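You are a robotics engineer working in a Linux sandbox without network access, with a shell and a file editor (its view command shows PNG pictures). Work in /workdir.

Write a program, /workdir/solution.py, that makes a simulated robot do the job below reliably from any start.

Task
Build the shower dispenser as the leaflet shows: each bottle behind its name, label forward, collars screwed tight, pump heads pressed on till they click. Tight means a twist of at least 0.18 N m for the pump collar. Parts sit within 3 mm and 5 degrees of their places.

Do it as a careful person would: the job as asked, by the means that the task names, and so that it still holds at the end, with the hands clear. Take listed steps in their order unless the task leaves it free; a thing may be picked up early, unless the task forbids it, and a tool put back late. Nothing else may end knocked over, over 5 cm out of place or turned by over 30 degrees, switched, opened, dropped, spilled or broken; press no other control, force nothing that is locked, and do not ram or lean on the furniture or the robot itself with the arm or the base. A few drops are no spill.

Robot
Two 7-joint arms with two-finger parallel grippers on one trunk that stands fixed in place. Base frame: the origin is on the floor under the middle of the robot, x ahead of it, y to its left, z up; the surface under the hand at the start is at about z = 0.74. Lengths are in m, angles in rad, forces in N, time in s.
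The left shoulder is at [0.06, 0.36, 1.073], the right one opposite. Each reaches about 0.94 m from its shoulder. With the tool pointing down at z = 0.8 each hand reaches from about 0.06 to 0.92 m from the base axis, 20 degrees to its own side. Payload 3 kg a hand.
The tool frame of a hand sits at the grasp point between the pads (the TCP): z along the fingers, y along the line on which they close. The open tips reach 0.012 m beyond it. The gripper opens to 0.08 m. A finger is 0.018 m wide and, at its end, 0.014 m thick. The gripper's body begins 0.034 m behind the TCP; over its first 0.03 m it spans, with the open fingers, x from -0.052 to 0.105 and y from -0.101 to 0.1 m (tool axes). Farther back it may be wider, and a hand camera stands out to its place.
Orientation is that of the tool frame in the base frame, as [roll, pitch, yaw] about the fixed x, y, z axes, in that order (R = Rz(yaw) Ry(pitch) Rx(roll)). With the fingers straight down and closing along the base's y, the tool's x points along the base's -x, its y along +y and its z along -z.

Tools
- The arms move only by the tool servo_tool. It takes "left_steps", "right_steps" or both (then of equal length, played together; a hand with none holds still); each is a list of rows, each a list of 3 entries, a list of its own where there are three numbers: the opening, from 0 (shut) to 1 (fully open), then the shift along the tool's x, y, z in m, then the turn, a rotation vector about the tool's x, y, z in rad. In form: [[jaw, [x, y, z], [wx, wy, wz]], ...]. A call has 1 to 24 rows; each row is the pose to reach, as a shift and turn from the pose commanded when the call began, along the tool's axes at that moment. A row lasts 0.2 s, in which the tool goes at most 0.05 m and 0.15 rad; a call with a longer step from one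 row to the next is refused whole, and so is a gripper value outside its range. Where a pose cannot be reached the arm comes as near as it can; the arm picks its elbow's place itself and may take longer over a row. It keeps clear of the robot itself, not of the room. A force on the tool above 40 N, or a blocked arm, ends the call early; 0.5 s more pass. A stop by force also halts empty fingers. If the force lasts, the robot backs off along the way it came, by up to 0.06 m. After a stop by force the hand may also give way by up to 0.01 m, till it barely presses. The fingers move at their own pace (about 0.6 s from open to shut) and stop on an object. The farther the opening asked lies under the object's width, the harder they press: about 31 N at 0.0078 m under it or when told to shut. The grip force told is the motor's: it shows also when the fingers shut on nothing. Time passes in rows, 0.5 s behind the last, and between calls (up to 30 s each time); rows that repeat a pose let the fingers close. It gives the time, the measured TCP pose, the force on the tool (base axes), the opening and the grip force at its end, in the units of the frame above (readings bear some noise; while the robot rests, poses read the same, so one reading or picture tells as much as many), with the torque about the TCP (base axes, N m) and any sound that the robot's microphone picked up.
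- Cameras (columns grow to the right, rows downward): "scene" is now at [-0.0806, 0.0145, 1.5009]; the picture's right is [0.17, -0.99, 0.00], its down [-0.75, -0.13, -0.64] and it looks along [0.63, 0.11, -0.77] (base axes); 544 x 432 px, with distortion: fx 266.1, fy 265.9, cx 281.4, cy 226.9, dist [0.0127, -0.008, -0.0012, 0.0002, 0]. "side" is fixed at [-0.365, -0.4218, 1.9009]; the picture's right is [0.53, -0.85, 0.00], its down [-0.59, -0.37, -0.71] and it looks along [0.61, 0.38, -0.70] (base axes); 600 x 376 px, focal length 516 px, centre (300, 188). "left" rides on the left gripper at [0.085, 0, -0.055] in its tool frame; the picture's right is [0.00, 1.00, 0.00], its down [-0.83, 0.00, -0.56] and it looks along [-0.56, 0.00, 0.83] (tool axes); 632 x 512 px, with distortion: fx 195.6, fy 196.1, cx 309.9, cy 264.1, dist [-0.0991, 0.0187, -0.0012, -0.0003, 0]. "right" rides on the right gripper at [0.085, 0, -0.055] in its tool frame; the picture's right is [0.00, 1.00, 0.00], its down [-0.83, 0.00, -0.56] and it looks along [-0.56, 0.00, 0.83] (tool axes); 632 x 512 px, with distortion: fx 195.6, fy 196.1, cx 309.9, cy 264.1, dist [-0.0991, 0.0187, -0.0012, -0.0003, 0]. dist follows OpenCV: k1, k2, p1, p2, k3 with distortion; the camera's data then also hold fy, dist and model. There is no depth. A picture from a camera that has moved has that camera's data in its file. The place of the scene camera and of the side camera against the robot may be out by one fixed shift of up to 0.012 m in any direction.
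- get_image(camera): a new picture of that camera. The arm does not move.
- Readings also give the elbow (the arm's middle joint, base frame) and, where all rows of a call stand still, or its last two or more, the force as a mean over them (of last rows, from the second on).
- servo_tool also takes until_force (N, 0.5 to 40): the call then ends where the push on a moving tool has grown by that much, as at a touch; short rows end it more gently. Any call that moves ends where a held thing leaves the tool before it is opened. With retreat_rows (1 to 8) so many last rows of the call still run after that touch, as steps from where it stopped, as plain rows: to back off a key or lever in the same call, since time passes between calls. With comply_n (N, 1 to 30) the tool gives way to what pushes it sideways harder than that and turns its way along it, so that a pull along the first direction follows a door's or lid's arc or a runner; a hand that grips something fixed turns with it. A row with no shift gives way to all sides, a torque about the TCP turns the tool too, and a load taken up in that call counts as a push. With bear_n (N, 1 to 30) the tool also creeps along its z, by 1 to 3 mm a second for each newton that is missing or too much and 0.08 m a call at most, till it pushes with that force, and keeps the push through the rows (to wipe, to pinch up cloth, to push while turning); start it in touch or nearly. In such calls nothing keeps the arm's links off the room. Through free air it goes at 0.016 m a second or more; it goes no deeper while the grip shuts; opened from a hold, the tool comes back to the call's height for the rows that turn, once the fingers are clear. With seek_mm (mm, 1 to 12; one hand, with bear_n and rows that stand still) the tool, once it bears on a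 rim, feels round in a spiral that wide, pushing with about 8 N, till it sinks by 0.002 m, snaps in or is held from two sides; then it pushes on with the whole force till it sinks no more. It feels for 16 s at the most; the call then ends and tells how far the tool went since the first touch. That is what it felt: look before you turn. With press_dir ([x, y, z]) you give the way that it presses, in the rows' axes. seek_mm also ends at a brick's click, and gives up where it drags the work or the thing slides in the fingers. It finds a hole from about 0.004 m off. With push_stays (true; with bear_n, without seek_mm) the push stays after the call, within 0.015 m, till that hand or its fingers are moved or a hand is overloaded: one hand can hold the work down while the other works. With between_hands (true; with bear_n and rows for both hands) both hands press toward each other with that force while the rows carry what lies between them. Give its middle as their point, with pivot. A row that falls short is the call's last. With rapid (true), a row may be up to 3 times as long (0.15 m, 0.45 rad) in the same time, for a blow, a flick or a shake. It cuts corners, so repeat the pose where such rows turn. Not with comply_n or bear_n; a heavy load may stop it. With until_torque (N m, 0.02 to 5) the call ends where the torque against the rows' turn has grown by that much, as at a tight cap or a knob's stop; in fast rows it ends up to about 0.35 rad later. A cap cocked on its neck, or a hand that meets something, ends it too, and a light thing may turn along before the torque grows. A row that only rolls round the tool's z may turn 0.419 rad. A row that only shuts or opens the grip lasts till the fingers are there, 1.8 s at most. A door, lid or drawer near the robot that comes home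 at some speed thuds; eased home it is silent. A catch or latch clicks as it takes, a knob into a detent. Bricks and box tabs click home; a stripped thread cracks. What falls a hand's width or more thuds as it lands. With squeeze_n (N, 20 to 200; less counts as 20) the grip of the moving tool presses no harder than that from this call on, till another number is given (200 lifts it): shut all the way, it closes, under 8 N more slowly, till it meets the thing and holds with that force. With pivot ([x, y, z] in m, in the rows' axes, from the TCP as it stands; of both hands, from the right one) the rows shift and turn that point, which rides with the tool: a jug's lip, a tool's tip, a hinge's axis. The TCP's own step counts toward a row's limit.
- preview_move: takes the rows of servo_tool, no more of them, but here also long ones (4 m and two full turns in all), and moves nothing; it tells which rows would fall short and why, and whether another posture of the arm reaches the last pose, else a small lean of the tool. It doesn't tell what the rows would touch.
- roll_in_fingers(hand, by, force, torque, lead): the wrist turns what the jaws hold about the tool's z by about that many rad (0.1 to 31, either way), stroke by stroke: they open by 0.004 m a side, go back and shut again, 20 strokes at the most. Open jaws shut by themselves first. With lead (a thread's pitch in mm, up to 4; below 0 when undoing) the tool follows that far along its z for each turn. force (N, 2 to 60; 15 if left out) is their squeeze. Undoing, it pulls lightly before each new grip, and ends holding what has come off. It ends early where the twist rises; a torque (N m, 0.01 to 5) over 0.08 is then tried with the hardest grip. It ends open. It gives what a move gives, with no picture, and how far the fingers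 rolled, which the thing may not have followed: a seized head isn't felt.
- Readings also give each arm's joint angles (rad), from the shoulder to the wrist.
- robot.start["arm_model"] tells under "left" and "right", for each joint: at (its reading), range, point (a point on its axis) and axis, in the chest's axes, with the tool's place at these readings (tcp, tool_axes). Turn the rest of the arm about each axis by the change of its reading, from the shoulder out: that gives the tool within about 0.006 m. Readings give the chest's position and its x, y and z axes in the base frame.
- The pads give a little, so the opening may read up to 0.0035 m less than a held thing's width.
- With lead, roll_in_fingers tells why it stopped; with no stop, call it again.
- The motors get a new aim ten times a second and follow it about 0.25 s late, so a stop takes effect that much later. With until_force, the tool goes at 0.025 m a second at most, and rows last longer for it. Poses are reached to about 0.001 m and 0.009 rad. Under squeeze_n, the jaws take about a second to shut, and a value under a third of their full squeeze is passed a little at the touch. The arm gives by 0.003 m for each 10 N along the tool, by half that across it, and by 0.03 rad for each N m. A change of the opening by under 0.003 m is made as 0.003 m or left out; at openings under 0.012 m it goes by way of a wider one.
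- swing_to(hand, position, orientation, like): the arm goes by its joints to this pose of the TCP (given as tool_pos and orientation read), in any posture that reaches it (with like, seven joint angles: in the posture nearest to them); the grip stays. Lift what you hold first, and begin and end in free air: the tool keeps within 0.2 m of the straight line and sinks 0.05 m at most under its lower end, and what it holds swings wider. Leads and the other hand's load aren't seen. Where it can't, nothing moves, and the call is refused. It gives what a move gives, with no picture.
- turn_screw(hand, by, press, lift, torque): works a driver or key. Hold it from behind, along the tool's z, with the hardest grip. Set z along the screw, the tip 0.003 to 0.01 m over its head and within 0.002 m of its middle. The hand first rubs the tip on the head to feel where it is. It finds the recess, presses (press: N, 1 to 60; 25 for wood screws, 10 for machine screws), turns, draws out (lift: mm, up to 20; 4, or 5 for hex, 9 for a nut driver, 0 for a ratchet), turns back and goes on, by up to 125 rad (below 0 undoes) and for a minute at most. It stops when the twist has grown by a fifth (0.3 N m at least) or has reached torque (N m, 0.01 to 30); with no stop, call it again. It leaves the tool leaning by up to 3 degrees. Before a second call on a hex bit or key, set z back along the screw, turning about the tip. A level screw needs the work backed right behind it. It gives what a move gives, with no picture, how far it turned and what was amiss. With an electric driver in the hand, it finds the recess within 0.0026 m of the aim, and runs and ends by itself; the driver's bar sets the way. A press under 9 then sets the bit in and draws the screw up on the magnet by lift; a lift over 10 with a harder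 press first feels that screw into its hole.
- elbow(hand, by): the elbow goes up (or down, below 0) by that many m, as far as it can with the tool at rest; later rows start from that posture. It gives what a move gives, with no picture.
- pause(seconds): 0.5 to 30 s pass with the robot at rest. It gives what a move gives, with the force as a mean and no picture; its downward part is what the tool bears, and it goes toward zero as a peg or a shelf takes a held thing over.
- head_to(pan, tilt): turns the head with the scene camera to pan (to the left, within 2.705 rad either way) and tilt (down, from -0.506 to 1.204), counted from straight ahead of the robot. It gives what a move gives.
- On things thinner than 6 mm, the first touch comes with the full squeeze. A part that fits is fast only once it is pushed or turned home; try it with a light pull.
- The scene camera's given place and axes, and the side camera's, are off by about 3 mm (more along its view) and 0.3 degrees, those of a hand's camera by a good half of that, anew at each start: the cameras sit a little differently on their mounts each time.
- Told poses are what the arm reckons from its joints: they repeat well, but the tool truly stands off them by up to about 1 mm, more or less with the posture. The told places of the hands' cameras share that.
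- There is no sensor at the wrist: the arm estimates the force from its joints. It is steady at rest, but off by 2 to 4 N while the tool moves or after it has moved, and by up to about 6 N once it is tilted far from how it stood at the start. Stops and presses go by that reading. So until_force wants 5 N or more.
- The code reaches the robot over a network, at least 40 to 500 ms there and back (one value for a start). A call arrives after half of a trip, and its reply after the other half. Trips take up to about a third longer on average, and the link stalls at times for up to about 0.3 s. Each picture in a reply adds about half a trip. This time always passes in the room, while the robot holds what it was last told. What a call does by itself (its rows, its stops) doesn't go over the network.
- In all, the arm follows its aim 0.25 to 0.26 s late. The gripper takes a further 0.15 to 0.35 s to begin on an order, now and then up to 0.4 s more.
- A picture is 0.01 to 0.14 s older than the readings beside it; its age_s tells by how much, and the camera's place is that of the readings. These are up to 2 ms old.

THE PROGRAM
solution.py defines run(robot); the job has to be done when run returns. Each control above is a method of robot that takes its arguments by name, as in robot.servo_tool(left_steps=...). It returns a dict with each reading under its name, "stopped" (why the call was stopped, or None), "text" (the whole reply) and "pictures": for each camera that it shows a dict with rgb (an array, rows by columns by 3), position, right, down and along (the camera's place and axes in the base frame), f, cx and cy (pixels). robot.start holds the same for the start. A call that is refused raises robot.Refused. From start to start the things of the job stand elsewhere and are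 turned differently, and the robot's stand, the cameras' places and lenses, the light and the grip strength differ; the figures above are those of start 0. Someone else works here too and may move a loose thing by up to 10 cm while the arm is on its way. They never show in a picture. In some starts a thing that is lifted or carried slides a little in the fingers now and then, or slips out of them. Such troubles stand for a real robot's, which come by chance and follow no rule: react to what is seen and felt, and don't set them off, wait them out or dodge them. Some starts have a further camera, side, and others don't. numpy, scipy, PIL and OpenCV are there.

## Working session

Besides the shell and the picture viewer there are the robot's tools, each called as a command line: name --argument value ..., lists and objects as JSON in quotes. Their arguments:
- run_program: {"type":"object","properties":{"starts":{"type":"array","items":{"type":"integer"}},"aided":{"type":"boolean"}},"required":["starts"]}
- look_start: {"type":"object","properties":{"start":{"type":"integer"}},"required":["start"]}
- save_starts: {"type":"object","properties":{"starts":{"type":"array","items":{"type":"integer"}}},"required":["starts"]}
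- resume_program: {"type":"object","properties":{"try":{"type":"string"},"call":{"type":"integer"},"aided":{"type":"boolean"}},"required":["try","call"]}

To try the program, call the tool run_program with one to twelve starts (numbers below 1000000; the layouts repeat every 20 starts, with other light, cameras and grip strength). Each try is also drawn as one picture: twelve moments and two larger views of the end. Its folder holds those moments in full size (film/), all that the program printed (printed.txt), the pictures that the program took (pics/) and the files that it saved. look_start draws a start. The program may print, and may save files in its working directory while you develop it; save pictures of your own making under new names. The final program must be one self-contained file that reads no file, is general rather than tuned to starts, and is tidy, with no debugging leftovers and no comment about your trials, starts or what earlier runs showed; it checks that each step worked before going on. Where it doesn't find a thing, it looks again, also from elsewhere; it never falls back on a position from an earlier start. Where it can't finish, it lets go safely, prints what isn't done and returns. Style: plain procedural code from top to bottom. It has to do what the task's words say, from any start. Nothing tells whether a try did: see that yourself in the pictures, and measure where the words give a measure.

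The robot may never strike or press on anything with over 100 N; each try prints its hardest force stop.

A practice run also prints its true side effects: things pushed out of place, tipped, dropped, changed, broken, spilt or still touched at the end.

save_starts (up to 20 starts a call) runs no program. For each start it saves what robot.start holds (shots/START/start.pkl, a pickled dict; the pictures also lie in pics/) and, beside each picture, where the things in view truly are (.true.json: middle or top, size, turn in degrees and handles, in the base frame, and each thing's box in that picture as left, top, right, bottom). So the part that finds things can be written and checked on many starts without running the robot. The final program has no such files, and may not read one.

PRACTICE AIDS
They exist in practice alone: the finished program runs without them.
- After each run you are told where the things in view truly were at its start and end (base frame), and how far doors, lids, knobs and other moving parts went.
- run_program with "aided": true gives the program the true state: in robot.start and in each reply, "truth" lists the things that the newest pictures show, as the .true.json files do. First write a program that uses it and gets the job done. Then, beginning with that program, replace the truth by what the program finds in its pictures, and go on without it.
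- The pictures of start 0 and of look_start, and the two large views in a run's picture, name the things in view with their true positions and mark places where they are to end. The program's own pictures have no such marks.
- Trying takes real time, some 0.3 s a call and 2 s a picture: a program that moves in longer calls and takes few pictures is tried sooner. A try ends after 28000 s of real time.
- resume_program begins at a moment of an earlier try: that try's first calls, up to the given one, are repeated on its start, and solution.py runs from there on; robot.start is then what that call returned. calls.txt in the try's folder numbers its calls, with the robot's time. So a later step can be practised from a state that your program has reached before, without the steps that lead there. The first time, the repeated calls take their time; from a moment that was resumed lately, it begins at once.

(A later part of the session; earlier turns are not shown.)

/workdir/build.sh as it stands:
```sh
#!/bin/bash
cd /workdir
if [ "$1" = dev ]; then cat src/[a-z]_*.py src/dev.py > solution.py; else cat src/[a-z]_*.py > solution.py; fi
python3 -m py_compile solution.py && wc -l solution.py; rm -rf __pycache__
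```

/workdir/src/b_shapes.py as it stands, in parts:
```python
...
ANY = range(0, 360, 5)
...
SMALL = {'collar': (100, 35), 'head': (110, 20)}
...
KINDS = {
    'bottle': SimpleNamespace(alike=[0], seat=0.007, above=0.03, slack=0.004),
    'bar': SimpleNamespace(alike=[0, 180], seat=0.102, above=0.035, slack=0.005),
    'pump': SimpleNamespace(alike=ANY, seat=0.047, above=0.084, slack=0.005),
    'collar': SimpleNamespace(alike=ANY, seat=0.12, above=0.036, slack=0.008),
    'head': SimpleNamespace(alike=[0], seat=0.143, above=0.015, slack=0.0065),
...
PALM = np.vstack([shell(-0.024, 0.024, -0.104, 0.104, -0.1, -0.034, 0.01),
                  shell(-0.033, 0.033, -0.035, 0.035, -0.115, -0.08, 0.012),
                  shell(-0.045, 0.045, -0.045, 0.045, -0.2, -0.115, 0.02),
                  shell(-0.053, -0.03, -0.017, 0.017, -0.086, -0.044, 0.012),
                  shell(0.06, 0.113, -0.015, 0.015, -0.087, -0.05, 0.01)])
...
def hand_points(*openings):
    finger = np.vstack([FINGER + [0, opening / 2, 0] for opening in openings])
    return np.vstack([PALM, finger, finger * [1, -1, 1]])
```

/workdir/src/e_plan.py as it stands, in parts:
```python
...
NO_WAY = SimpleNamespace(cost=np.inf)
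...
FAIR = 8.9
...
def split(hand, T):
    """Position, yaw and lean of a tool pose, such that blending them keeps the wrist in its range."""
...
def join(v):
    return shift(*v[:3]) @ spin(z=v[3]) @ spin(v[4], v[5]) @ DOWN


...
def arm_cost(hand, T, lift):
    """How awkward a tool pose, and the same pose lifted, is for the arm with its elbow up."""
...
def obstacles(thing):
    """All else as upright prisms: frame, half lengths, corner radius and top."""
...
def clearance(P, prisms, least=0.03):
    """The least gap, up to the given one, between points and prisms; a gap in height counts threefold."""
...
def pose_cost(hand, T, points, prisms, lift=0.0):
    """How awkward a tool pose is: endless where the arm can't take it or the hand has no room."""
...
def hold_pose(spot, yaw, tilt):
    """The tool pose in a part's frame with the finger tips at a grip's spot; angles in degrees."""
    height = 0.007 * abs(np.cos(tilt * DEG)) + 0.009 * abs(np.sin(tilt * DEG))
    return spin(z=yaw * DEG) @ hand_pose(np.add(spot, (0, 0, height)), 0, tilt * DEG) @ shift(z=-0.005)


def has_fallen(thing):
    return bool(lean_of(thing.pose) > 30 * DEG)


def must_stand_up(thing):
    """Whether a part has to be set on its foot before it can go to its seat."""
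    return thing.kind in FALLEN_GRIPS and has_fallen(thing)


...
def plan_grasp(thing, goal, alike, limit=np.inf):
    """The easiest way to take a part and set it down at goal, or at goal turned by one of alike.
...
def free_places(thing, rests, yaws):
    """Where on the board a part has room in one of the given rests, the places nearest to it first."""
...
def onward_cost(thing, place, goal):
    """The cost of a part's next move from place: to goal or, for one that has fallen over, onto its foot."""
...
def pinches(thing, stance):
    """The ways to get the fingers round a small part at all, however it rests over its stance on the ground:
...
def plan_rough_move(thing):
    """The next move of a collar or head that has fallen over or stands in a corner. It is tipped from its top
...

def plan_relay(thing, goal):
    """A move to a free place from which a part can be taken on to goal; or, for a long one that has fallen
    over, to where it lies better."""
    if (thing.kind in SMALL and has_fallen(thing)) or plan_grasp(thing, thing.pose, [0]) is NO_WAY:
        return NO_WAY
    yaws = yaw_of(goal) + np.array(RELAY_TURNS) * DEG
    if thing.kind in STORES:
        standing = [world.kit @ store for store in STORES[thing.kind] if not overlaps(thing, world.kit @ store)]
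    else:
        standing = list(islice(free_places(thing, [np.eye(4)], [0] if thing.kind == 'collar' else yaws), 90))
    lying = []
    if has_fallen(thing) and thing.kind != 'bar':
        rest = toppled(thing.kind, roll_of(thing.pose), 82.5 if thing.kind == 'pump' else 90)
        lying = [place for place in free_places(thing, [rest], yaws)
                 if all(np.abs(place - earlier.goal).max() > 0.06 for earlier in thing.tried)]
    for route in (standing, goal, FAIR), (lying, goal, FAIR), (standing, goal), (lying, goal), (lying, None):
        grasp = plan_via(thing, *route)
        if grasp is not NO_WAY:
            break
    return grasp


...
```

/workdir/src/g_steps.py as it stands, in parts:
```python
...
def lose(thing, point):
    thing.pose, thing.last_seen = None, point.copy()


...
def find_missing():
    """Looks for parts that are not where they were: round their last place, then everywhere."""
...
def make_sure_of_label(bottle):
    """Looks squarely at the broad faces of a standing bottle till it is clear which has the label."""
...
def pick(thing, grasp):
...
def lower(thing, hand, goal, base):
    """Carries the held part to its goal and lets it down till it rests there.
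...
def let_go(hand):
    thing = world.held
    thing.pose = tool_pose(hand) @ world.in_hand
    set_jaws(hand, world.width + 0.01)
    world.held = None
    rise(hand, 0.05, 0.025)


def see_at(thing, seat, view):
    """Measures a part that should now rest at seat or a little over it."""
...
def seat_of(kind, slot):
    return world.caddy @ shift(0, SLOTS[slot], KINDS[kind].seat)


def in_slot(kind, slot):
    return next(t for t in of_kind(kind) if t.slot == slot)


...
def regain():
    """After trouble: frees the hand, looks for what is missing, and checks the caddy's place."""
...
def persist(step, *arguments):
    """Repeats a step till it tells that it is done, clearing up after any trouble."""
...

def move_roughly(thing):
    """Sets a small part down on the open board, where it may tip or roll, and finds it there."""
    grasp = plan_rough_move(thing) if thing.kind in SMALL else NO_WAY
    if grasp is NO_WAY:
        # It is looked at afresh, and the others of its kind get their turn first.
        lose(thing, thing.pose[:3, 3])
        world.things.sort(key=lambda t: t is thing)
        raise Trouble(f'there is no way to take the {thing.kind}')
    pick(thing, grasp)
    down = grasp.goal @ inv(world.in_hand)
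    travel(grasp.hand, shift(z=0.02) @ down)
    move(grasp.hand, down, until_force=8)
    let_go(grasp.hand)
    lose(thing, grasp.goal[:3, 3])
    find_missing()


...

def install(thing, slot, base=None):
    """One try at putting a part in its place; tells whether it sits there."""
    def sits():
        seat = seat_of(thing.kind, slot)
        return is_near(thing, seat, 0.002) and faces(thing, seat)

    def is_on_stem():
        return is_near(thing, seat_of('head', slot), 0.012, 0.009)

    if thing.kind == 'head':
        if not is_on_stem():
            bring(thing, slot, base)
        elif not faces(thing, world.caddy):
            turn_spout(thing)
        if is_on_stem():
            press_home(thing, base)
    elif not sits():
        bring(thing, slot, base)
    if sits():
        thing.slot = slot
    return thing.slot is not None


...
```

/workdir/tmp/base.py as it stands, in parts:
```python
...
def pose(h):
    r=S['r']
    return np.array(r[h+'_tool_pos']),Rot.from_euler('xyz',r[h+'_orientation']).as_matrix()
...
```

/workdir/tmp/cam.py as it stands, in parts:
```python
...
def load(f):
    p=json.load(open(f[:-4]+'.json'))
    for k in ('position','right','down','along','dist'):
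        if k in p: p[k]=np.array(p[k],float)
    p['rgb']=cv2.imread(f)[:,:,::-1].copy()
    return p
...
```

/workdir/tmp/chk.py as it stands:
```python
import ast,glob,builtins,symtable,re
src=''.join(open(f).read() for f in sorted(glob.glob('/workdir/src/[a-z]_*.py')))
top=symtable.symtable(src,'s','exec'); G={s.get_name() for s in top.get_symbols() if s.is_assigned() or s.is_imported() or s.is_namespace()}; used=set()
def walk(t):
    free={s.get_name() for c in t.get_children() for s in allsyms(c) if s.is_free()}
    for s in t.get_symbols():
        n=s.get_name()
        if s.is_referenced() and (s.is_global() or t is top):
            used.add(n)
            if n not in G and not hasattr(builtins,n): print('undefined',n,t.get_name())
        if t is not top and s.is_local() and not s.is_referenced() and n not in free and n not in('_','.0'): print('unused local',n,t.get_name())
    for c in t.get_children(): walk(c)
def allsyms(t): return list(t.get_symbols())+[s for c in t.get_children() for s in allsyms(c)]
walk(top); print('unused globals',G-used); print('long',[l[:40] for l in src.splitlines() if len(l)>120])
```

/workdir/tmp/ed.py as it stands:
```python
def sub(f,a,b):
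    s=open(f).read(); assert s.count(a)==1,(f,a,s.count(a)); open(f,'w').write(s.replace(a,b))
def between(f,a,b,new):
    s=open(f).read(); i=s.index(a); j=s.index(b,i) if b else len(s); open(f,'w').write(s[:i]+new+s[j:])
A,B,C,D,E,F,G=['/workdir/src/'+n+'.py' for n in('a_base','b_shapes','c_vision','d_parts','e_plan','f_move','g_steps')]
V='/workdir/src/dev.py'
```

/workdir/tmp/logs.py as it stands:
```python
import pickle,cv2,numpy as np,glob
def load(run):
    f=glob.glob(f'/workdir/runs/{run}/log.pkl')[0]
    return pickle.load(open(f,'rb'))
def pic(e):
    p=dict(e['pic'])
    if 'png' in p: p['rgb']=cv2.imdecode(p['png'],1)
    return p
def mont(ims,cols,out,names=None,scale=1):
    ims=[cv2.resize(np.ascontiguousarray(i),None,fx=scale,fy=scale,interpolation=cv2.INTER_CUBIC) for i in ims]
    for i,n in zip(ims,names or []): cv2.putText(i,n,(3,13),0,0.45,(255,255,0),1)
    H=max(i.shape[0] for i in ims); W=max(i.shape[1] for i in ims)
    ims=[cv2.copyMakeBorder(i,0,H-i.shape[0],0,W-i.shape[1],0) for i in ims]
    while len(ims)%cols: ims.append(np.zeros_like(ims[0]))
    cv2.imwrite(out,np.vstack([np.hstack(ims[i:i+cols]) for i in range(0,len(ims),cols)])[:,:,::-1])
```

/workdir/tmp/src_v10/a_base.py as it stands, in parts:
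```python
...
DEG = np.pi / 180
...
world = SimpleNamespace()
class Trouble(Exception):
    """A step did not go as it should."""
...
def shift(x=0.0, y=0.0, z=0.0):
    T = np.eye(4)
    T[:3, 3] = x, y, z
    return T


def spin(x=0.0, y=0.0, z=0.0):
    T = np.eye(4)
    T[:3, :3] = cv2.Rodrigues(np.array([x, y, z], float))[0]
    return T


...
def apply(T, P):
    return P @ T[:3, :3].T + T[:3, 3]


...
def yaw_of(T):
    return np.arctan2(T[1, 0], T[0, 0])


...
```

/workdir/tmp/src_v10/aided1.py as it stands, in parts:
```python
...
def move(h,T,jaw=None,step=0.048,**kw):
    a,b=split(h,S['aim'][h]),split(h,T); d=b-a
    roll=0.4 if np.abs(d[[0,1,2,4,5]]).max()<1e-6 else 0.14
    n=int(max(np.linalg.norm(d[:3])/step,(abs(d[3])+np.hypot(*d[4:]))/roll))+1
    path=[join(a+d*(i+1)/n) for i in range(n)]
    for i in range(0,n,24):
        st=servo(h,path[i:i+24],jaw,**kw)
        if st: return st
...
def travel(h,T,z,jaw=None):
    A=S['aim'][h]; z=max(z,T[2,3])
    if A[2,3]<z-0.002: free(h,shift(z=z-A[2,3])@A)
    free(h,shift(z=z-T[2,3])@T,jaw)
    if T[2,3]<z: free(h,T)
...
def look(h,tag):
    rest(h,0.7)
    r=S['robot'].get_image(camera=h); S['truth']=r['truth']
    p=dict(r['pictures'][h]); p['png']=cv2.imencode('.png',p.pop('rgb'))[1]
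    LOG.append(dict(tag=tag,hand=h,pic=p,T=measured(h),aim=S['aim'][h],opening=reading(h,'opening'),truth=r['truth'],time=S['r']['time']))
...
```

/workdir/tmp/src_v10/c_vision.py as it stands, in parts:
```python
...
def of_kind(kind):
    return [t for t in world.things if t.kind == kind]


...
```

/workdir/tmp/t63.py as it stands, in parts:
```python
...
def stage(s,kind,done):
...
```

resume_program --try "053_start399" --call 207 --aided true

```text
start 399: the program ran to its end; ended at 540 s after 139 calls; force stops 0; side effects: none; picture: runs/055_start399/film.png
truly, at the start (base frame, m): locking bar middle [0.47, 0.15, 0.764], turned -90.0 degrees; square shampoo bottle middle [0.57, 0.4, 0.81], turned -90.0 degrees; dispenser pump middle [0.67, -0.03, 0.808], turned -90.0 degrees; square conditioner bottle middle [0.67, 0.33, 0.81], turned -90.0 degrees; dispenser pump middle [0.67, -0.09, 0.808], turned -90.0 degrees; square shower gel bottle middle [0.657, 0.42, 0.81], turned 39.0 degrees; dispenser pump middle [0.67, -0.15, 0.808], turned -90.0 degrees; pump collar middle [0.586, -0.043, 0.759], turned -94.0 degrees; pump head middle [0.486, -0.025, 0.761], turned -90.0 degrees; pump collar middle [0.58, -0.091, 0.759], turned -90.0 degrees; pump head middle [0.486, -0.091, 0.761], turned -90.0 degrees; pump collar middle [0.58, -0.157, 0.759], turned -90.0 degrees; pump head middle [0.486, -0.157, 0.761], turned -90.0 degrees; letter box door of flat 6 middle [0.442, -0.446, 1.132], turned to 0.0 degrees (shut 0.0, open 88.0); letter flap of flat 8 middle [0.442, -0.446, 1.04], turned to -0.0 degrees (shut 0.0, open 80.0); letter flap of flat 6 middle [0.442, -0.446, 1.165], turned to -0.0 degrees (shut 0.0, open 80.0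)
truly, at the end (base frame, m): locking bar middle [0.61, 0.15, 0.858], turned -90.0 degrees; square shampoo bottle middle [0.61, 0.218, 0.817], turned -90.0 degrees; dispenser pump middle [0.611, 0.218, 0.851], turned -34.0 degrees; square conditioner bottle middle [0.61, 0.151, 0.817], turned -90.0 degrees; dispenser pump middle [0.61, 0.151, 0.851], turned -90.0 degrees; square shower gel bottle middle [0.61, 0.083, 0.817], turned -90.0 degrees; dispenser pump middle [0.611, 0.083, 0.851], turned -31.0 degrees; pump collar middle [0.61, 0.083, 0.879], turned -73.0 degrees; pump head middle [0.486, -0.025, 0.761], turned -90.0 degrees; pump collar middle [0.61, 0.151, 0.879], turned -88.0 degrees; pump head middle [0.486, -0.091, 0.761], turned -90.0 degrees; pump collar middle [0.61, 0.218, 0.879], turned -77.0 degrees; pump head middle [0.486, -0.157, 0.761], turned -90.0 degrees; dispenser caddy middle [0.61, 0.15, 0.817], turned -90.0 degrees; grey work board middle [0.58, 0.15, 0.786], turned -90.0 degrees; shower dispenser leaflet middle [0.937, 0.147, 0.873], turned -96.0 degrees
truly, parts that move: letter box door of flat 6 turns from 0 (shut) to 88 (open) degrees: 0 at the start, 0 to 0 on the way, 0 at the end; letter flap of flat 8 turns from 0 (shut) to 80 (open) degrees: -0 at the start, -0 to -0 on the way, -0 at the end; letter flap of flat 6 turns from 0 (shut) to 80 (open) degrees: -0 at the start, -0 to -0 on the way, -0 at the end; letter box door of flat 8 turns from 0 (shut) to 88 (open) degrees: 0 at the start, 0 to 0 on the way, 0 at the end; letter box lock of flat 7 turns from 0 (shut) to 90 (open) degrees: 0 at the start, 0 to 0 on the way, 0 at the end
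```

```bash
cd /workdir; d=$(ls -d runs/055*); cut -c1-130 $d/log.txt | grep -v " caddy \| seat \|held change \[[- 0.1]*\]"
```

```text
 342 #210  seen (0.6 64.8 129.7 y88 l19.4) 0.80 err [ 0.5 -2.1  6.1] y72 true tilt 19
 342 #210  == install collar 2 (0.6 64.8 129.7 y88 l19.4)
 342 #210  pick left cost 7.7 tilt 15 yaw -45 open 50 (0.1 68.2 120.0 y85 l0.0)
 369 #218  hover (0.2 64.5 130.1 y88 l19.5) err [ 0.1 -2.4  6.6] y72 true tilt 19
 375 #222  picked open 32.8 41.7
 384 #231  held change [ 0.5 -0.5  0.1] [ 0.  -0.1  0. ] err [-0.1  0.  -0.2] y72 true tilt 1
 404 #248  lowered dz 3.4 [-0.5, 0.4, 3.6]
 408 #252  seen (0.1 68.3 120.3 y85 l0.0) 0.73 err [-0.   0.4 -0.3] y72 true tilt 0
 408 #252  INSTALLED collar (0.1 68.3 120.3 y85 l0.0) err [-0.   0.4 -0.3] y72 true tilt 0 cpu 16
 408 #252  == install collar 1 (-30.2 -241.1 -0.0 y-0 l0.0)
 408 #252  pick right cost 8.3 tilt 5 yaw 30 open 50 (-0.1 0.5 120.0 y0 l0.0)
 431 #258  hover (-30.1 -241.2 -0.0 y-0 l0.0) err [-0.1 -0.  -0.6] y-0 true tilt 0
 437 #262  picked open 32.8 41.9
 445 #267  held change [0.2 0.1 0.1] [ 0.  -0.1  0. ] err [-0.2  0.  -0. ] y-0 true tilt 0
 465 #284  lowered dz 3.2 [-0.4, 0.0, 1.8]
 469 #288  seen (-0.7 0.4 120.5 y-0 l0.0) 0.80 err [-0.8 -0.4 -0. ] y-2 true tilt 0
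 469 #288  INSTALLED collar (-0.7 0.4 120.5 y-0 l0.0) err [-0.8 -0.4 -0. ] y-2 true tilt 0 cpu 32
 469 #288  == install collar 0 (-24.2 -193.2 -0.1 y-0 l0.0)
 469 #288  pick right cost 3.2 tilt 5 yaw 20 open 50 (0.1 -67.7 120.0 y20 l0.0)
 476 #292  hover (-24.4 -193.1 0.2 y-0 l0.0) err [-0.5 -0.  -0.4] y4 true tilt 0
 483 #296  picked open 32.5 42.0
 499 #310  held change [-0.1  0.   0.3] [ 0.6 -1.5 -0. ] err [-0.1 -0.1  0.8] y3 true tilt 2
 536 #342  lowered dz 0.6 [-0.8, -0.9, 2.4]
 540 #346  seen (-0.4 -67.8 121.0 y20 l0.0) 0.82 err [-0.4 -0.7  0.5] y3 true tilt 0
 540 #346  INSTALLED collar (-0.4 -67.8 121.0 y20 l0.0) err [-0.4 -0.7  0.5] y3 true tilt 0 cpu 37
 540 #346  END cpu 37
```

```bash
cd /workdir && python3 tmp/sum.py '053_start39[4-8]' '053_start4*' | cut -c1-150 | grep -v "locate\|LOSE\|NOT YET\|thud\|RELAY None\|clicks 3"
```

```text
===== 053_start394 929 #484  END cpu 86
    tw collar 2 -.09 .03* -.18 -.15 .02* -.02 .25* .42*
    tw collar 1 .07 -.01 .11 .29* .41*
    tw collar 0 -.05 -.10 .04 .03 -.07 .07 .46* .55*
===== 053_start395 955 #514  END cpu 75
    tw collar 2 .05 .01 .00* .05 -.09 -.01 .34* .42*
    tw collar 1 .00 .05 .05 .43* .30*
    tw collar 0 -.03 -.10 .01 -.04 .00 .06 .39* .03* .40* .42*
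===== 053_start396 1170 #551  END cpu 135
  [bottle 1] 134 #58  TROUBLE stopped in row 5 (left hand): the held thing left the tool; the commanded pose is now the measured one
    tw collar 2 .02* .01 .01 .02 .00 .02 .49* .54*
  [collar 1] 593 #290  TROUBLE a part has been moved
    tw collar 1 .01 .01* .01 .38* .46*
    tw collar 0 .00 -.10 -.16 -.03 .03 -.05 .44* .45*
  [head 2] 991 #463  held change [ 0.1 -0.  -1.9] [ 0.1 -0.3 -1.2] err [0.1 0.6 0.4] y2 true tilt 0
===== 053_start397 1038 #500  END cpu 78
    tw collar 2 -.14 .07* .08 -.04 .02 -.02* .01 .48* .37*
    tw collar 1 -.01 -.09 -.02 .23* -.01* .46* .44*
    tw collar 0 .01 .04 -.06 .01 .05 .41* .40*
===== 053_start398 818 #494  END cpu 69
    tw collar 2 .03 .04 -.01 .00 .08 -.02 .03* .27* .43*
    tw collar 1 .01 .09 .02 .39* .46*
    tw collar 0 .03 .05 .03 -.01 -.05 .30* .28* .49*
===== 053_start400 850 #503  END cpu 71
  [bar 1] 198 #118  held change [-0.1 -0.2  0.5] [-3.5 -0.1 -0.1] err [ 0.5 -0.   6.7] y-0 true tilt 3
    tw collar 2 -.06 .03 .03 .00* .02 .21 .54* .67*
    tw collar 1 .10 -.01 -.02 .41* .46*
    tw collar 0 .08 .01 .03 -.05 .02 .02 .41* .28*
  [head 0] 812 #480  held change [0.6 0.1 0.3] [-0.2 -1.2 24.1] err [ 0.8 -0.4  0.1] y2 true tilt 1
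===== 053_start401 924 #518  END cpu 85
    tw collar 2 -.01 .03 -.01 -.01 .06 .36 .26*
  [collar 1] 447 #254  TROUBLE a part has been moved
    tw collar 1 -.05 .02 .04 .12* .27* .14* .39* .49*
    tw collar 0 .02 .01 -.05 .00 .02 .34* .27*
===== 053_start402 852 #504  END cpu 90
    tw collar 2 -.06 .02 .03 -.04 .09 .01* .33* .43*
    tw collar 1 -.01 .11 .03 .38* .36*
    tw collar 0 .04 .00 .02 .08 -.01 .02 .45* .38*
===== 053_start404 1022 #541  END cpu 76
  [bottle 1] 121 #55  TROUBLE stopped in row 4 (left hand): the held thing left the tool; the commanded pose is now the measured one
    tw collar 2 .04 .00* .23 .00 -.02 .02 .46* .30*
    tw collar 1 .05 .09 .07 .39* .01* .51* .41*
    tw collar 0 -.03 .01 .00 -.01* .02 -.01 .35* .31*
===== 053_start410 912 #528  END cpu 98
    tw collar 2 .02 -.01 .02 -.02 -.02 .40* .47*
    tw collar 1 .03 .00* -.14 .11 .39* .36*
    tw collar 0 .01 .03* .06 .02 .02 -.07 .14* .57* .31*
  [head 1] 798 #463  NOTE PULL True 0.6586108793793914
  [head 0] 834 #484  TROUBLE a part has been moved
```

```bash
cd /workdir/tmp; cat t63.py | head -30; cat > t87.py <<'X'
import re,glob,numpy as np
n=0
for d in sorted(glob.glob('/workdir/runs/0[2-5]*_*')):
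    try: lines=open(d+'/log.txt').read().splitlines()
    except: continue
    n+=1; dirty=False
    for i,l in enumerate(lines):
        if '== install' in l: cur=l.split('== install ')[1]
        if 'INSTALLED' in l: dirty=False
        if 'TROUBLE' in l:
            if 'has been moved' in l and not dirty:
                loc=[x.split('locate')[1] for x in lines[i:i+4] if 'locate' in x]
                print(d[-12:],cur[:34],'->',loc[0][:40] if loc else '')
            dirty=True
print(n)
X
python3 t87.py | sed "s/ -\?0.[0-9] y/ y/g; s/\.[0-9]//g" | tail -60
```

```text
from t12 import *
def stage(s,kind,done):
    layout(s)
    for k in ('bottle','pump','collar','head'):
        for j,t in enumerate(of_kind(k)):
            if k==kind and j>=done: break
            t.pose=seat_of(k,2-j); t.slot=2-j
        if k==kind: break
    of_kind('bar')[0].pose=seat_of('bar',1); of_kind('bar')[0].slot=1
    return of_kind(kind)[done]
if __name__=='__main__':
  pts=hand_points(0.05)
  for s in (0,1,2,3,4,5,7,9,10,13,16,17,18,19):
    t=stage(s,'collar',0); pr=obstacles(t); out={h:[] for h in HANDS}
    for p in free_places(t,[np.eye(4)],span(180*DEG,20*DEG)[1:]):
        for h in HANDS:
            c=sum(pose_cost(h,hand_pose(p[:3,3]+[0,0,.02],yaw_of(p),a*DEG),pts,pr,0.15) for a in (-30,50))
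            if np.isfinite(c): out[h].append((round(c,1),*[int(round(x)) for x in (inv(world.kit)@p)[:2,3]*1000],int(round(yaw_of(p)/DEG))))
    print(s,world.kit[:2,3])
    for h in HANDS: print('   ',h,len(out[h]),' '.join('%.1f(%d %d y%d)'%o for o in sorted(out[h])[:7]))
/023_start82 collar 2 (-21 -324 y0 l0. ->  collar ['(9 -262 y0 l0)']
/023_start90 collar 2 (-30 -175 y-0 l0 ->  collar ['(-68 -97 y-0 l0)']
027_start101 head 2 (-115 -175 y0 l0 ->  head ['(-28 -187 y-1 l0)']
027_start110 head 1 (-115 -175 y0 l0 ->  head ['(-133 -250 y20 l0)']
035_start101 head 1 (-115 -240 y1 l0) ->  head ['(-48 -296 y9 l0)']
035_start279 collar 1 (-30 -241 y0 l0. ->  collar ['(-60 -326 y0 l0)']
045_start341 bottle 2 (-40 250 y0 l0) ->  bottle ['(58 250 23 y-1 l91)']
46_start1019 collar 1 (-30 -241 y-0 l0 ->  collar ['(-34 -310 y-0 l0)']
047_start351 collar 0 (-193 210 17 y-177  ->  collar ['(-157 303 16 y-8 l89)'
047_start351 head 1 (-103 -193 11 y49 l96 ->  head ['(-103 -193 11 y54 l96)']
048_start354 collar 2 (-35 -314 y-0 l0. ->  collar ['(14 -251 y-0 l0)']
048_start355 collar 0 (-32 -87 51 y-3 l92 ->  collar ['(-59 -249 14 y180 l179
048_start356 collar 0 (-22 -157 y0 l0. ->  collar ['(-4 -152 y0 l0)']
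048_start357 collar 1 (13 -218 y-0 l0. ->  collar ['(13 -218 y-0 l0)']
050_start360 collar 0 (-137 25 21 y103 l1 ->  collar ['(-40 56 15 y-0 l53)']
051_start366 head 0 (-57 -105 10 y6 l89 ->  head ['(-56 -176 10 y54 l88)']
051_start379 head 0 (-56 -110 18 y-144 l1 ->  head ['(-50 -116 18 y-122 l180)
052_start384 head 1 (-115 -241 y0 l0 ->  head ['(-96 -288 y29 l0)']
052_start385 collar 2 (-30 -241 y-0 l0 ->  collar ['(18 -159 y-0 l0)']
052_start386 collar 2 (-16 -309 y-0 l0. ->  collar ['(-85 -310 y10 l0)']
053_start393 collar 2 (-17 -322 y0 l0 ->  collar ['(22 -268 y0 l0)']
053_start396 collar 1 (-30 -307 y0 l0. ->  collar ['(10 -216 y0 l0)']
053_start401 collar 1 (-30 -241 y0 l0. ->  collar ['(-87 -284 y0 l0)']
053_start410 head 0 (-104 -259 y-173 l0 ->  head ['(-152 -315 y173 l0)']
162
```

```bash
cd /workdir/tmp; cat > t88.py <<'X'
from t63 import *
kind=sys.argv[1]; r={'collar':.017,'head':.0102}[kind]
for s in map(int,sys.argv[2:]):
    t=stage(s,kind,2); t.views=[]; pr=obstacles(t); print('layout',s,world.kit[:2,3]); t0=time.time()
    ys=np.r_[np.arange(-0.08,-0.2,-0.012),np.arange(-0.2,-0.341,-0.028)]
    print('     '+''.join('%4d'%(-y*1000) for y in ys))
    for x in np.arange(0.07,-0.063,-0.012):
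        row=''
        for y in ys:
            t.pose=world.kit@shift(x,y)
            if clearance(t.pose[None,:3,3],pr)<r+0.001: row+='    '; continue
            g=plan_grasp(t,t.pose,[0],12)
            row+='   .' if g is not NO_WAY else '   p' if pinches(t,t.pose) else '   X'
        print('%4d '%(x*1000)+row,flush=True)
    print(time.time()-t0)
X
(timeout 560 python3 t88.py collar 5 > o1.txt &  timeout 560 python3 t88.py collar 13 > o2.txt; wait); cat o1.txt o2.txt
```

```text
layout 5 [0.61 0.05]
       80  92 104 115 128 139 151 163 176 187 200 228 256 284 312 339
  70    .   .   .   .   p                                            
  58    .   .   X   X   X                                            
  46                    X                                            
  34                                                                 
  22                        X   X   X   X   X   X   X   .   X   .   .
  10                        X   X   X   X   X   X   .   .   .   .   .
  -1                        X   X   X   X   .   .   .   .   .   .   .
 -13                        X   X   .   .   .   .   .   .   .   .   .
 -25                        p   .   .   .   .   .   .   .   .   .   .
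 -37                        .   .   .   .   .   .   .   .   .   .   .
 -49    .   p   .   .   .   .   .   .   .   .   .   .   .   .   .   .
layout 13 [0.71 0.05]
       80  92 104 115 128 139 151 163 176 187 200 228 256 284 312 339
  70    X   X   X   X   X                                            
  58    X   X   X   X   X                                            
  46                    X                                            
  34                                                                 
  22                        X   X   X   X   X   X   p   .   .   .   .
  10                        X   X   X   X   X   X   .   .   .   .   .
  -1                        X   X   p   p   .   .   .   .   .   .   .
 -13                        X   X   .   .   .   .   .   .   .   .   .
 -25                        p   .   .   .   .   .   .   .   .   .   .
 -37                        .   .   .   .   .   .   .   .   .   .   .
 -49    .   .   .   .   .   .   .   .   .   .   .   .   .   .   .   .
 -61    .   .   .   .   .   .   .   .   .   .   .   .   .   .   .   .
479.81425881385803
```

```bash
cd /workdir/tmp; python3 - <<'X'
import pickle,glob
s=pickle.load(open(sorted(glob.glob('/workdir/shots/*/start.pkl'))[0],'rb'))
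m=s['arm_model']['right']
print([ (round(j['at'],2),j['range']) for j in (m['joints'] if 'joints' in m else [])] or m)
X
cat > t89.py <<'X'
from t63 import *
# pure geometry: which hand poses can take the collar in the corner, whatever the arm
t=stage(5,'collar',2); pr=obstacles(t)
for x,y in ((.018,-.159),(.010,-.176),(.022,-.187),(.0,-.151),(.010,-.145),(.022,-.228),(-.013,-.139)):
    t.pose=world.kit@shift(x,y); out=[]
    for spare,aside in ((.008,0),(.02,.006),(.02,-.006)):
      pts=hand_points(0.034+spare)
      for yaw,tilt,ahead in product(range(-180,180,5),range(-70,71,10),(-.006,.006)):
        T=t.pose@hold_pose((0,0,.005),yaw,tilt)@shift(y=aside); T=shift(*apply(spin(z=yaw*DEG),np.array([ahead,0,0])))@T
        P=apply(T,pts)
        if P[:len(PALM),2].min()-world.kit[2,3]<.004: continue
        c=clearance(P,pr,0.01)
        if c>0.001: out.append((abs(tilt),-round(c*1000,1),yaw,tilt,aside*1000,np.isfinite(arm_cost('right',T,0))))
    print(x,y,len(out),' '.join('y%d t%d a%d c%.1f%s'%(o[2],o[3],o[4],-o[1],'*'*int(o[5])) for o in sorted(out)[:9]))
X
python3 t89.py
```

```text
{'at': [0.22078, 0.0295, 0.07959, 2.09335, -0.00279, 1.01875, 0.30177], 'range': [[-2.86234, 2.86234], [-1.72788, 1.72788], [-2.86234, 2.86234], [0.10472, 3.03687], [-2.86234, 2.86234], [-0.57596, 3.12414], [-3.64774, 2.07694]], 'point': [[0.06, -0.36, 0.0], [0.06, -0.36, 0.0], [0.0691, -0.358, 0.3159], [0.1478, -0.3336, 0.3134], [0.5014, -0.2237, 0.1823], [0.5014, -0.2237, 0.1823], [0.5854, -0.1976, 0.0753]], 'axis': [[0.0, 0.0, 1.0], [-0.219, 0.9757, 0.0], [0.0287, 0.0064, 0.9996], [-0.2959, 0.9552, 0.0023], [0.813, 0.2531, -0.5244], [-0.2972, 0.9548, 0.0], [0.0001, 0.0, -1.0]], 'slides': [False, False, False, False, False, False, False], 'tcp': [0.5855, -0.1976, -0.0247], 'tool_axes':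 [[-1.0, 0.0, -0.0001], [0.0, 1.0, 0.0], [0.0001, 0.0, -1.0]]}
0.018 -0.159 1 y-160 t50 a6 c1.3
0.01 -0.176 17 y-160 t40 a-6 c6.1 y-160 t40 a6 c5.4 y-160 t40 a0 c4.6 y-155 t40 a-6 c2.1 y-160 t50 a-6 c10.0 y-160 t50 a0 c10.0 y-160 t50 a6 c10.0 y-155 t50 a-6 c9.1 y-165 t50 a-6 c7.6
0.022 -0.187 2 y-160 t50 a-6 c3.2 y-160 t50 a0 c3.2
0.0 -0.151 0 
0.01 -0.145 0 
0.022 -0.228 62 y-180 t20 a6 c10.0 y-175 t20 a6 c8.5 y175 t20 a6 c8.2 y-175 t20 a0 c6.4 y-180 t20 a0 c6.3 y170 t20 a6 c3.4 y-180 t20 a0 c3.1 y-180 t20 a6 c3.1 y175 t20 a0 c2.2
-0.013 -0.139 0 
```

```bash
cd /workdir/tmp; cat > e4.py <<'X'
from ed import *
sub(E,"def plan_relay(",'''def plan_fishing(collar, pump):
    """The grasp with which a pump's dip tube is stood in a collar, and the shift that then draws the collar
    along the board to where it can be taken."""
    start = np.r_[collar.pose[:2, 3], world.kit[2, 3]]
    grasp, prisms = plan_grasp(pump, shift(*start) @ shift(z=0.004), ANY), obstacles(collar)
    for place in [] if grasp is NO_WAY else free_places(collar, [np.eye(4)], [0]):
        steps = np.linspace(np.zeros(3), place[:3, 3] - start, 12)
        if (clearance(start + steps, prisms) > 0.015 and onward_cost(collar, place, collar.seat) < FAIR
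                and all(pose_cost(grasp.hand, shift(*step) @ grasp.goal @ grasp.take, PALM, prisms) < FAIR
                        for step in steps)):
            return grasp, shift(*steps[-1])
    return NO_WAY, None


def plan_relay(''')
sub(G,'''    return next(t for t in of_kind(kind) if t.slot == slot)
''','''    for thing in of_kind(kind):
        if thing.slot == slot:
            return thing
    raise Trouble(f'a {kind} is not in its place')
''')
between(G,"def move_roughly(","def install(",'''def set_down(thing, hand, goal, base):
    goal = lower(thing, hand, goal, base)
    let_go(hand)
    see_at(thing, goal, look(hand))


def carry(thing, grasp):
    """Takes a part to the grasp's goal on the open board, without lining it up."""
    pick(thing, grasp)
    down = grasp.goal @ inv(world.in_hand)
    travel(grasp.hand, shift(z=0.02) @ down)
    move(grasp.hand, down, until_force=8)


def move_roughly(thing):
    """Sets a small part down where it may tip or roll, and finds it there; tells whether there was a way."""
    grasp = plan_rough_move(thing) if thing.kind in SMALL else NO_WAY
    if grasp is NO_WAY:
        return False
    carry(thing, grasp)
    let_go(grasp.hand)
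    lose(thing, grasp.goal[:3, 3])
    find_missing()
    return True


def fish_out(collar, pump):
    """Draws a collar out of a corner that is too tight for the hand, with the dip tube of its pump,
    and puts the pump back; tells whether there was a way."""
    grasp, draw = plan_fishing(collar, pump)
    if grasp is NO_WAY:
        return False
    slot, pump.slot, world.relayed = pump.slot, None, False
    try:
        carry(pump, grasp)
        lose(collar, (draw @ collar.pose)[:3, 3])
        move(grasp.hand, draw @ world.aim[grasp.hand], until_force=8)
        set_down(pump, grasp.hand, seat_of('pump', slot) @ spin(z=yaw_of(world.origin)), in_slot('bottle', slot))
    finally:
        regain()
        persist(install, pump, slot, in_slot('bottle', slot))
    return True


def bring(thing, slot, base):
    """Takes a part to its seat, or to a place from which it can be taken there."""
    thing.seat = seat_of(thing.kind, slot)
    if thing.kind == 'bottle' and not has_fallen(thing):
        make_sure_of_label(thing)
    grasp = NO_WAY if must_stand_up(thing) else plan_grasp(thing, thing.seat, KINDS[thing.kind].alike)
    world.relayed = grasp is NO_WAY
    if world.relayed:
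        grasp = plan_relay(thing, thing.seat)
    if grasp is not NO_WAY:
        pick(thing, grasp)
        set_down(thing, grasp.hand, grasp.goal, None if world.relayed else base)
    elif not (move_roughly(thing) or (thing.kind == 'collar' and fish_out(thing, base))):
        # It is looked at afresh, and the others of its kind get their turn first.
        lose(thing, thing.pose[:3, 3])
        world.things.sort(key=lambda t: t is thing)
        raise Trouble(f'there is no way to take the {thing.kind}')


''')
X
python3 e4.py; cd ..; ./build.sh dev; python3 tmp/chk.py | grep -v "unused local"; cd tmp; cat > t90.py <<'X'
from t63 import *
for s in map(int,sys.argv[1:]):
    t=stage(s,'collar',2); t.seat=seat_of('collar',0); row=[]
    for x,y in ((.018,-.159),(.022,-.139),(-.013,-.139),(.022,-.228),(.05,-.13)):
        t.pose=world.kit@shift(x,y); t0=time.time(); g,d=plan_fishing(t,in_slot('pump',0))
        row.append('NONE' if d is None else '%s%.0f(%.0f %.0f) %.0fs'%(g.hand[0],g.cost,*d[:2,3]*1000,time.time()-t0))
    print(s,world.kit[:2,3],*row,flush=True)
X
(timeout 500 python3 t90.py 5 2 9 16 & timeout 500 python3 t90.py 10 0 19 4; wait)
cat > x_fish.py <<'X'

def experiment(robot):
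    for t in world.things: t.views = []
    persist(install_any, 'collar', 0, 'pump')
    persist(screw, in_slot('collar', 0))
X
python3 resume.py 052_start385 386 x_fish.py
```

```text
2061 solution.py
unused globals {'run'}
long []
5 [0.61 0.05] r0(-33 -41) 1s NONE r1(-47 -11) 1s r0(-37 -22) 1s NONE
10 [0.66 0.15] r1(-33 -41) 3s NONE r2(-47 -11) 1s r1(-37 -22) 1s NONE
0 [0.56 0.1 ] r0(-33 -41) 1s NONE r2(-47 -11) 1s r0(-37 -22) 1s NONE
2 [0.76 0.05] r1(-33 -41) 1s r2(-37 -61) 2s r1(-47 -11) 1s r1(-37 -22) 1s NONE
9 [ 0.56 -0.05] r0(-33 -41) 1s NONE r1(-2 -61) 2s r0(-37 -22) 1s r1(25 30) 9s
19 [0.61 0.15] r1(-33 -41) 3s NONE r2(-47 -11) 2s r1(-37 -22) 1s NONE
16 [0.71 0.1 ] r0(-33 -41) 1s r1(-37 -61) 1s r1(-47 -11) 1s r0(-37 -22) 1s NONE
4 [0.76 0.  ] r0(-33 -41) 2s r1(-37 -61) 2s r2(-47 -11) 1s r0(-37 -22) 1s NONE
```

resume_program --try "052_start385" --call 386 --aided true

```text
start 385: the program ran to its end; ended at 1702 s after 374 calls; force stops 1, the hardest at 49 N; side effects: none; picture: runs/056_start385/film.png
truly, at the start (base frame, m): locking bar middle [0.47, 0.05, 0.764], turned -90.0 degrees; square shampoo bottle middle [0.57, 0.3, 0.81], turned -90.0 degrees; dispenser pump middle [0.67, -0.13, 0.808], turned -90.0 degrees; square conditioner bottle middle [0.658, 0.238, 0.81], turned 87.0 degrees; dispenser pump middle [0.67, -0.19, 0.808], turned -90.0 degrees; square shower gel bottle middle [0.665, 0.316, 0.81], turned 37.0 degrees; dispenser pump middle [0.67, -0.25, 0.808], turned -90.0 degrees; pump collar middle [0.581, -0.107, 0.759], turned -55.0 degrees; pump head middle [0.486, -0.125, 0.761], turned -90.0 degrees; pump collar middle [0.58, -0.191, 0.759], turned -90.0 degrees; pump head middle [0.486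, -0.191, 0.761], turned -90.0 degrees; pump collar middle [0.595, -0.246, 0.759], turned -169.0 degrees; pump head middle [0.486, -0.257, 0.761], turned -90.0 degrees; letter box lock of flat 5 middle [0.612, -0.56, 1.115], turned to 0.0 degrees (shut 0.0, open 90.0); letter box lock of flat 7 middle [0.612, -0.56, 0.99], turned to 0.0 degrees (shut 0.0, open 90.0); letter flap of flat 7 middle [0.712, -0.546, 1.04], turned to -0.0 degrees (shut 0.0, open 80.0)
truly, at the end (base frame, m): locking bar middle [0.623, 0.011, 0.858], turned -86.0 degrees; square shampoo bottle middle [0.618, 0.078, 0.817], turned -86.0 degrees; dispenser pump middle [0.618, 0.078, 0.851], turned -82.0 degrees; square conditioner bottle middle [0.623, 0.011, 0.817], turned -86.0 degrees; dispenser pump middle [0.623, 0.011, 0.851], turned -87.0 degrees; square shower gel bottle middle [0.629, -0.057, 0.817], turned -86.0 degrees; dispenser pump middle [0.574, -0.166, 0.761], turned 174.0 degrees; pump collar middle [0.623, 0.011, 0.873], turned -51.0 degrees; pump head middle [0.487, -0.126, 0.761], turned -90.0 degrees; pump collar middle [0.633, -0.13, 0.759], turned -112.0 degrees; pump head middle [0.486, -0.192, 0.761], turned -90.0 degrees; pump collar middle [0.618, 0.078, 0.873], turned -146.0 degrees; pump head middle [0.486, -0.258, 0.761], turned -90.0 degrees; dispenser caddy middle [0.623, 0.011, 0.817], turned -86.0 degrees; grey work board middle [0.58, 0.049, 0.786], turned -90.0 degrees; shower dispenser leaflet middle [0.927, -0.05, 0.873], turned -75.0 degrees
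truly, parts that move: letter box lock of flat 5 turns from 0 (shut) to 90 (open) degrees: 0 at the start, 0 to 0 on the way, 0 at the end; letter box lock of flat 7 turns from 0 (shut) to 90 (open) degrees: 0 at the start, 0 to 0 on the way, 0 at the end; letter flap of flat 7 turns from 0 (shut) to 80 (open) degrees: -0 at the start, -0 to -0 on the way, -0 at the end; letter flap of flat 8 turns from 0 (shut) to 80 (open) degrees: -0 at the start, -0 to -0 on the way, -0 at the end; letter box door of flat 8 turns from 0 (shut) to 88 (open) degrees: 0 at the start, 0 to 0 on the way, 0 at the end; letter box door of flat 6 turns from 0 (shut) to 88 (open) degrees: 0 at the start, 0 to 0 on the way, 0 at the end; letter box door of flat 7 turns from 0 (shut) to 88 (open) degrees: 0 at the start, 0 to 0 on the way, 0 at the end
CRASH Trouble('a pump is not in its place')
```

```bash
cd /workdir; d=$(ls -d runs/056*); cut -c1-130 $d/log.txt | grep -v " caddy \|stroke" | head -50
```

```text
 670 #387  == install collar 0 (18.1 -159.2 -0.0 y-0 l0.1)
 670 #387  RELAY None
 670 #387  NOTE ROUGH (18.1 -159.2 -0.0 y-0 l0.1) roll 95 -> NONE
 670 #387  pick right cost 0.4 tilt 0 yaw 65 open 36 (18.1 -159.2 4.0 y-0 l0.0)
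 704 #391  hover (0.2 -69.2 47.2 y-0 l0.1) err [-0.5 -0.   0.1] y-0 true tilt 0
 710 #395  picked open 11.0 33.7
 712 #398  STOP stopped in row 3 (right hand): the force on the tool passed its limit at 49 N (the readings are from after the sto
 713 #398  TROUBLE stopped in row 3 (right hand): the force on the tool passed its limit at 49 N (the readings are from after the 
 719 #403  HEARD thud
 725 #408  == install pump 0 (3.8 -71.5 116.8 y-1 l0.7)
 725 #408  pick left cost 0.6 tilt 0 yaw -55 open 36 (17.5 -106.5 47.0 y-1 l0.0)
 735 #413  LOSE pump
 735 #413  TROUBLE a part has been moved
 745 #420  locate pump ['(-34.4 -267.4 4.1 y92 l83.7)']
 756 #423  == install pump 0 (-34.4 -267.4 4.1 y92 l83.7)
 756 #423  RELAY None
 756 #423  LOSE pump
 756 #423  TROUBLE there is no way to take the pump
 769 #432  locate pump ['(-34.6 -266.3 3.8 y93 l83.5)']
 780 #435  == install pump 0 (-34.6 -266.3 3.8 y93 l83.5)
 780 #435  RELAY None
 780 #435  LOSE pump
 780 #435  TROUBLE there is no way to take the pump
 789 #442  locate pump ['(-34.6 -266.4 3.9 y93 l83.5)']
 800 #445  == install pump 0 (-34.6 -266.4 3.9 y93 l83.5)
 800 #445  RELAY None
 800 #445  LOSE pump
 800 #445  TROUBLE there is no way to take the pump
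 810 #452  locate pump ['(-34.6 -266.4 3.8 y93 l83.3)']
 821 #455  == install pump 0 (-34.6 -266.4 3.8 y93 l83.3)
 821 #455  RELAY None
 821 #455  LOSE pump
 821 #455  TROUBLE there is no way to take the pump
 831 #462  locate pump ['(-34.5 -266.5 3.6 y93 l83.3)']
 842 #465  == install pump 0 (-34.5 -266.5 3.6 y93 l83.3)
 842 #465  RELAY None
 842 #465  LOSE pump
 842 #465  TROUBLE there is no way to take the pump
 851 #472  locate pump ['(-34.5 -266.5 3.1 y93 l82.9)']
 862 #475  == install pump 0 (-34.5 -266.5 3.1 y93 l82.9)
 862 #475  RELAY None
 862 #475  LOSE pump
 862 #475  TROUBLE there is no way to take the pump
 872 #482  locate pump ['(-34.6 -266.4 3.8 y93 l83.5)']
 882 #485  == install pump 0 (-34.6 -266.4 3.8 y93 l83.5)
 882 #485  RELAY None
 882 #485  LOSE pump
 882 #485  TROUBLE there is no way to take the pump
 892 #492  locate pump ['(-34.6 -266.5 3.7 y93 l83.4)']
 904 #496  == install pump 0 (-34.6 -266.5 3.7 y93 l83.4)
```

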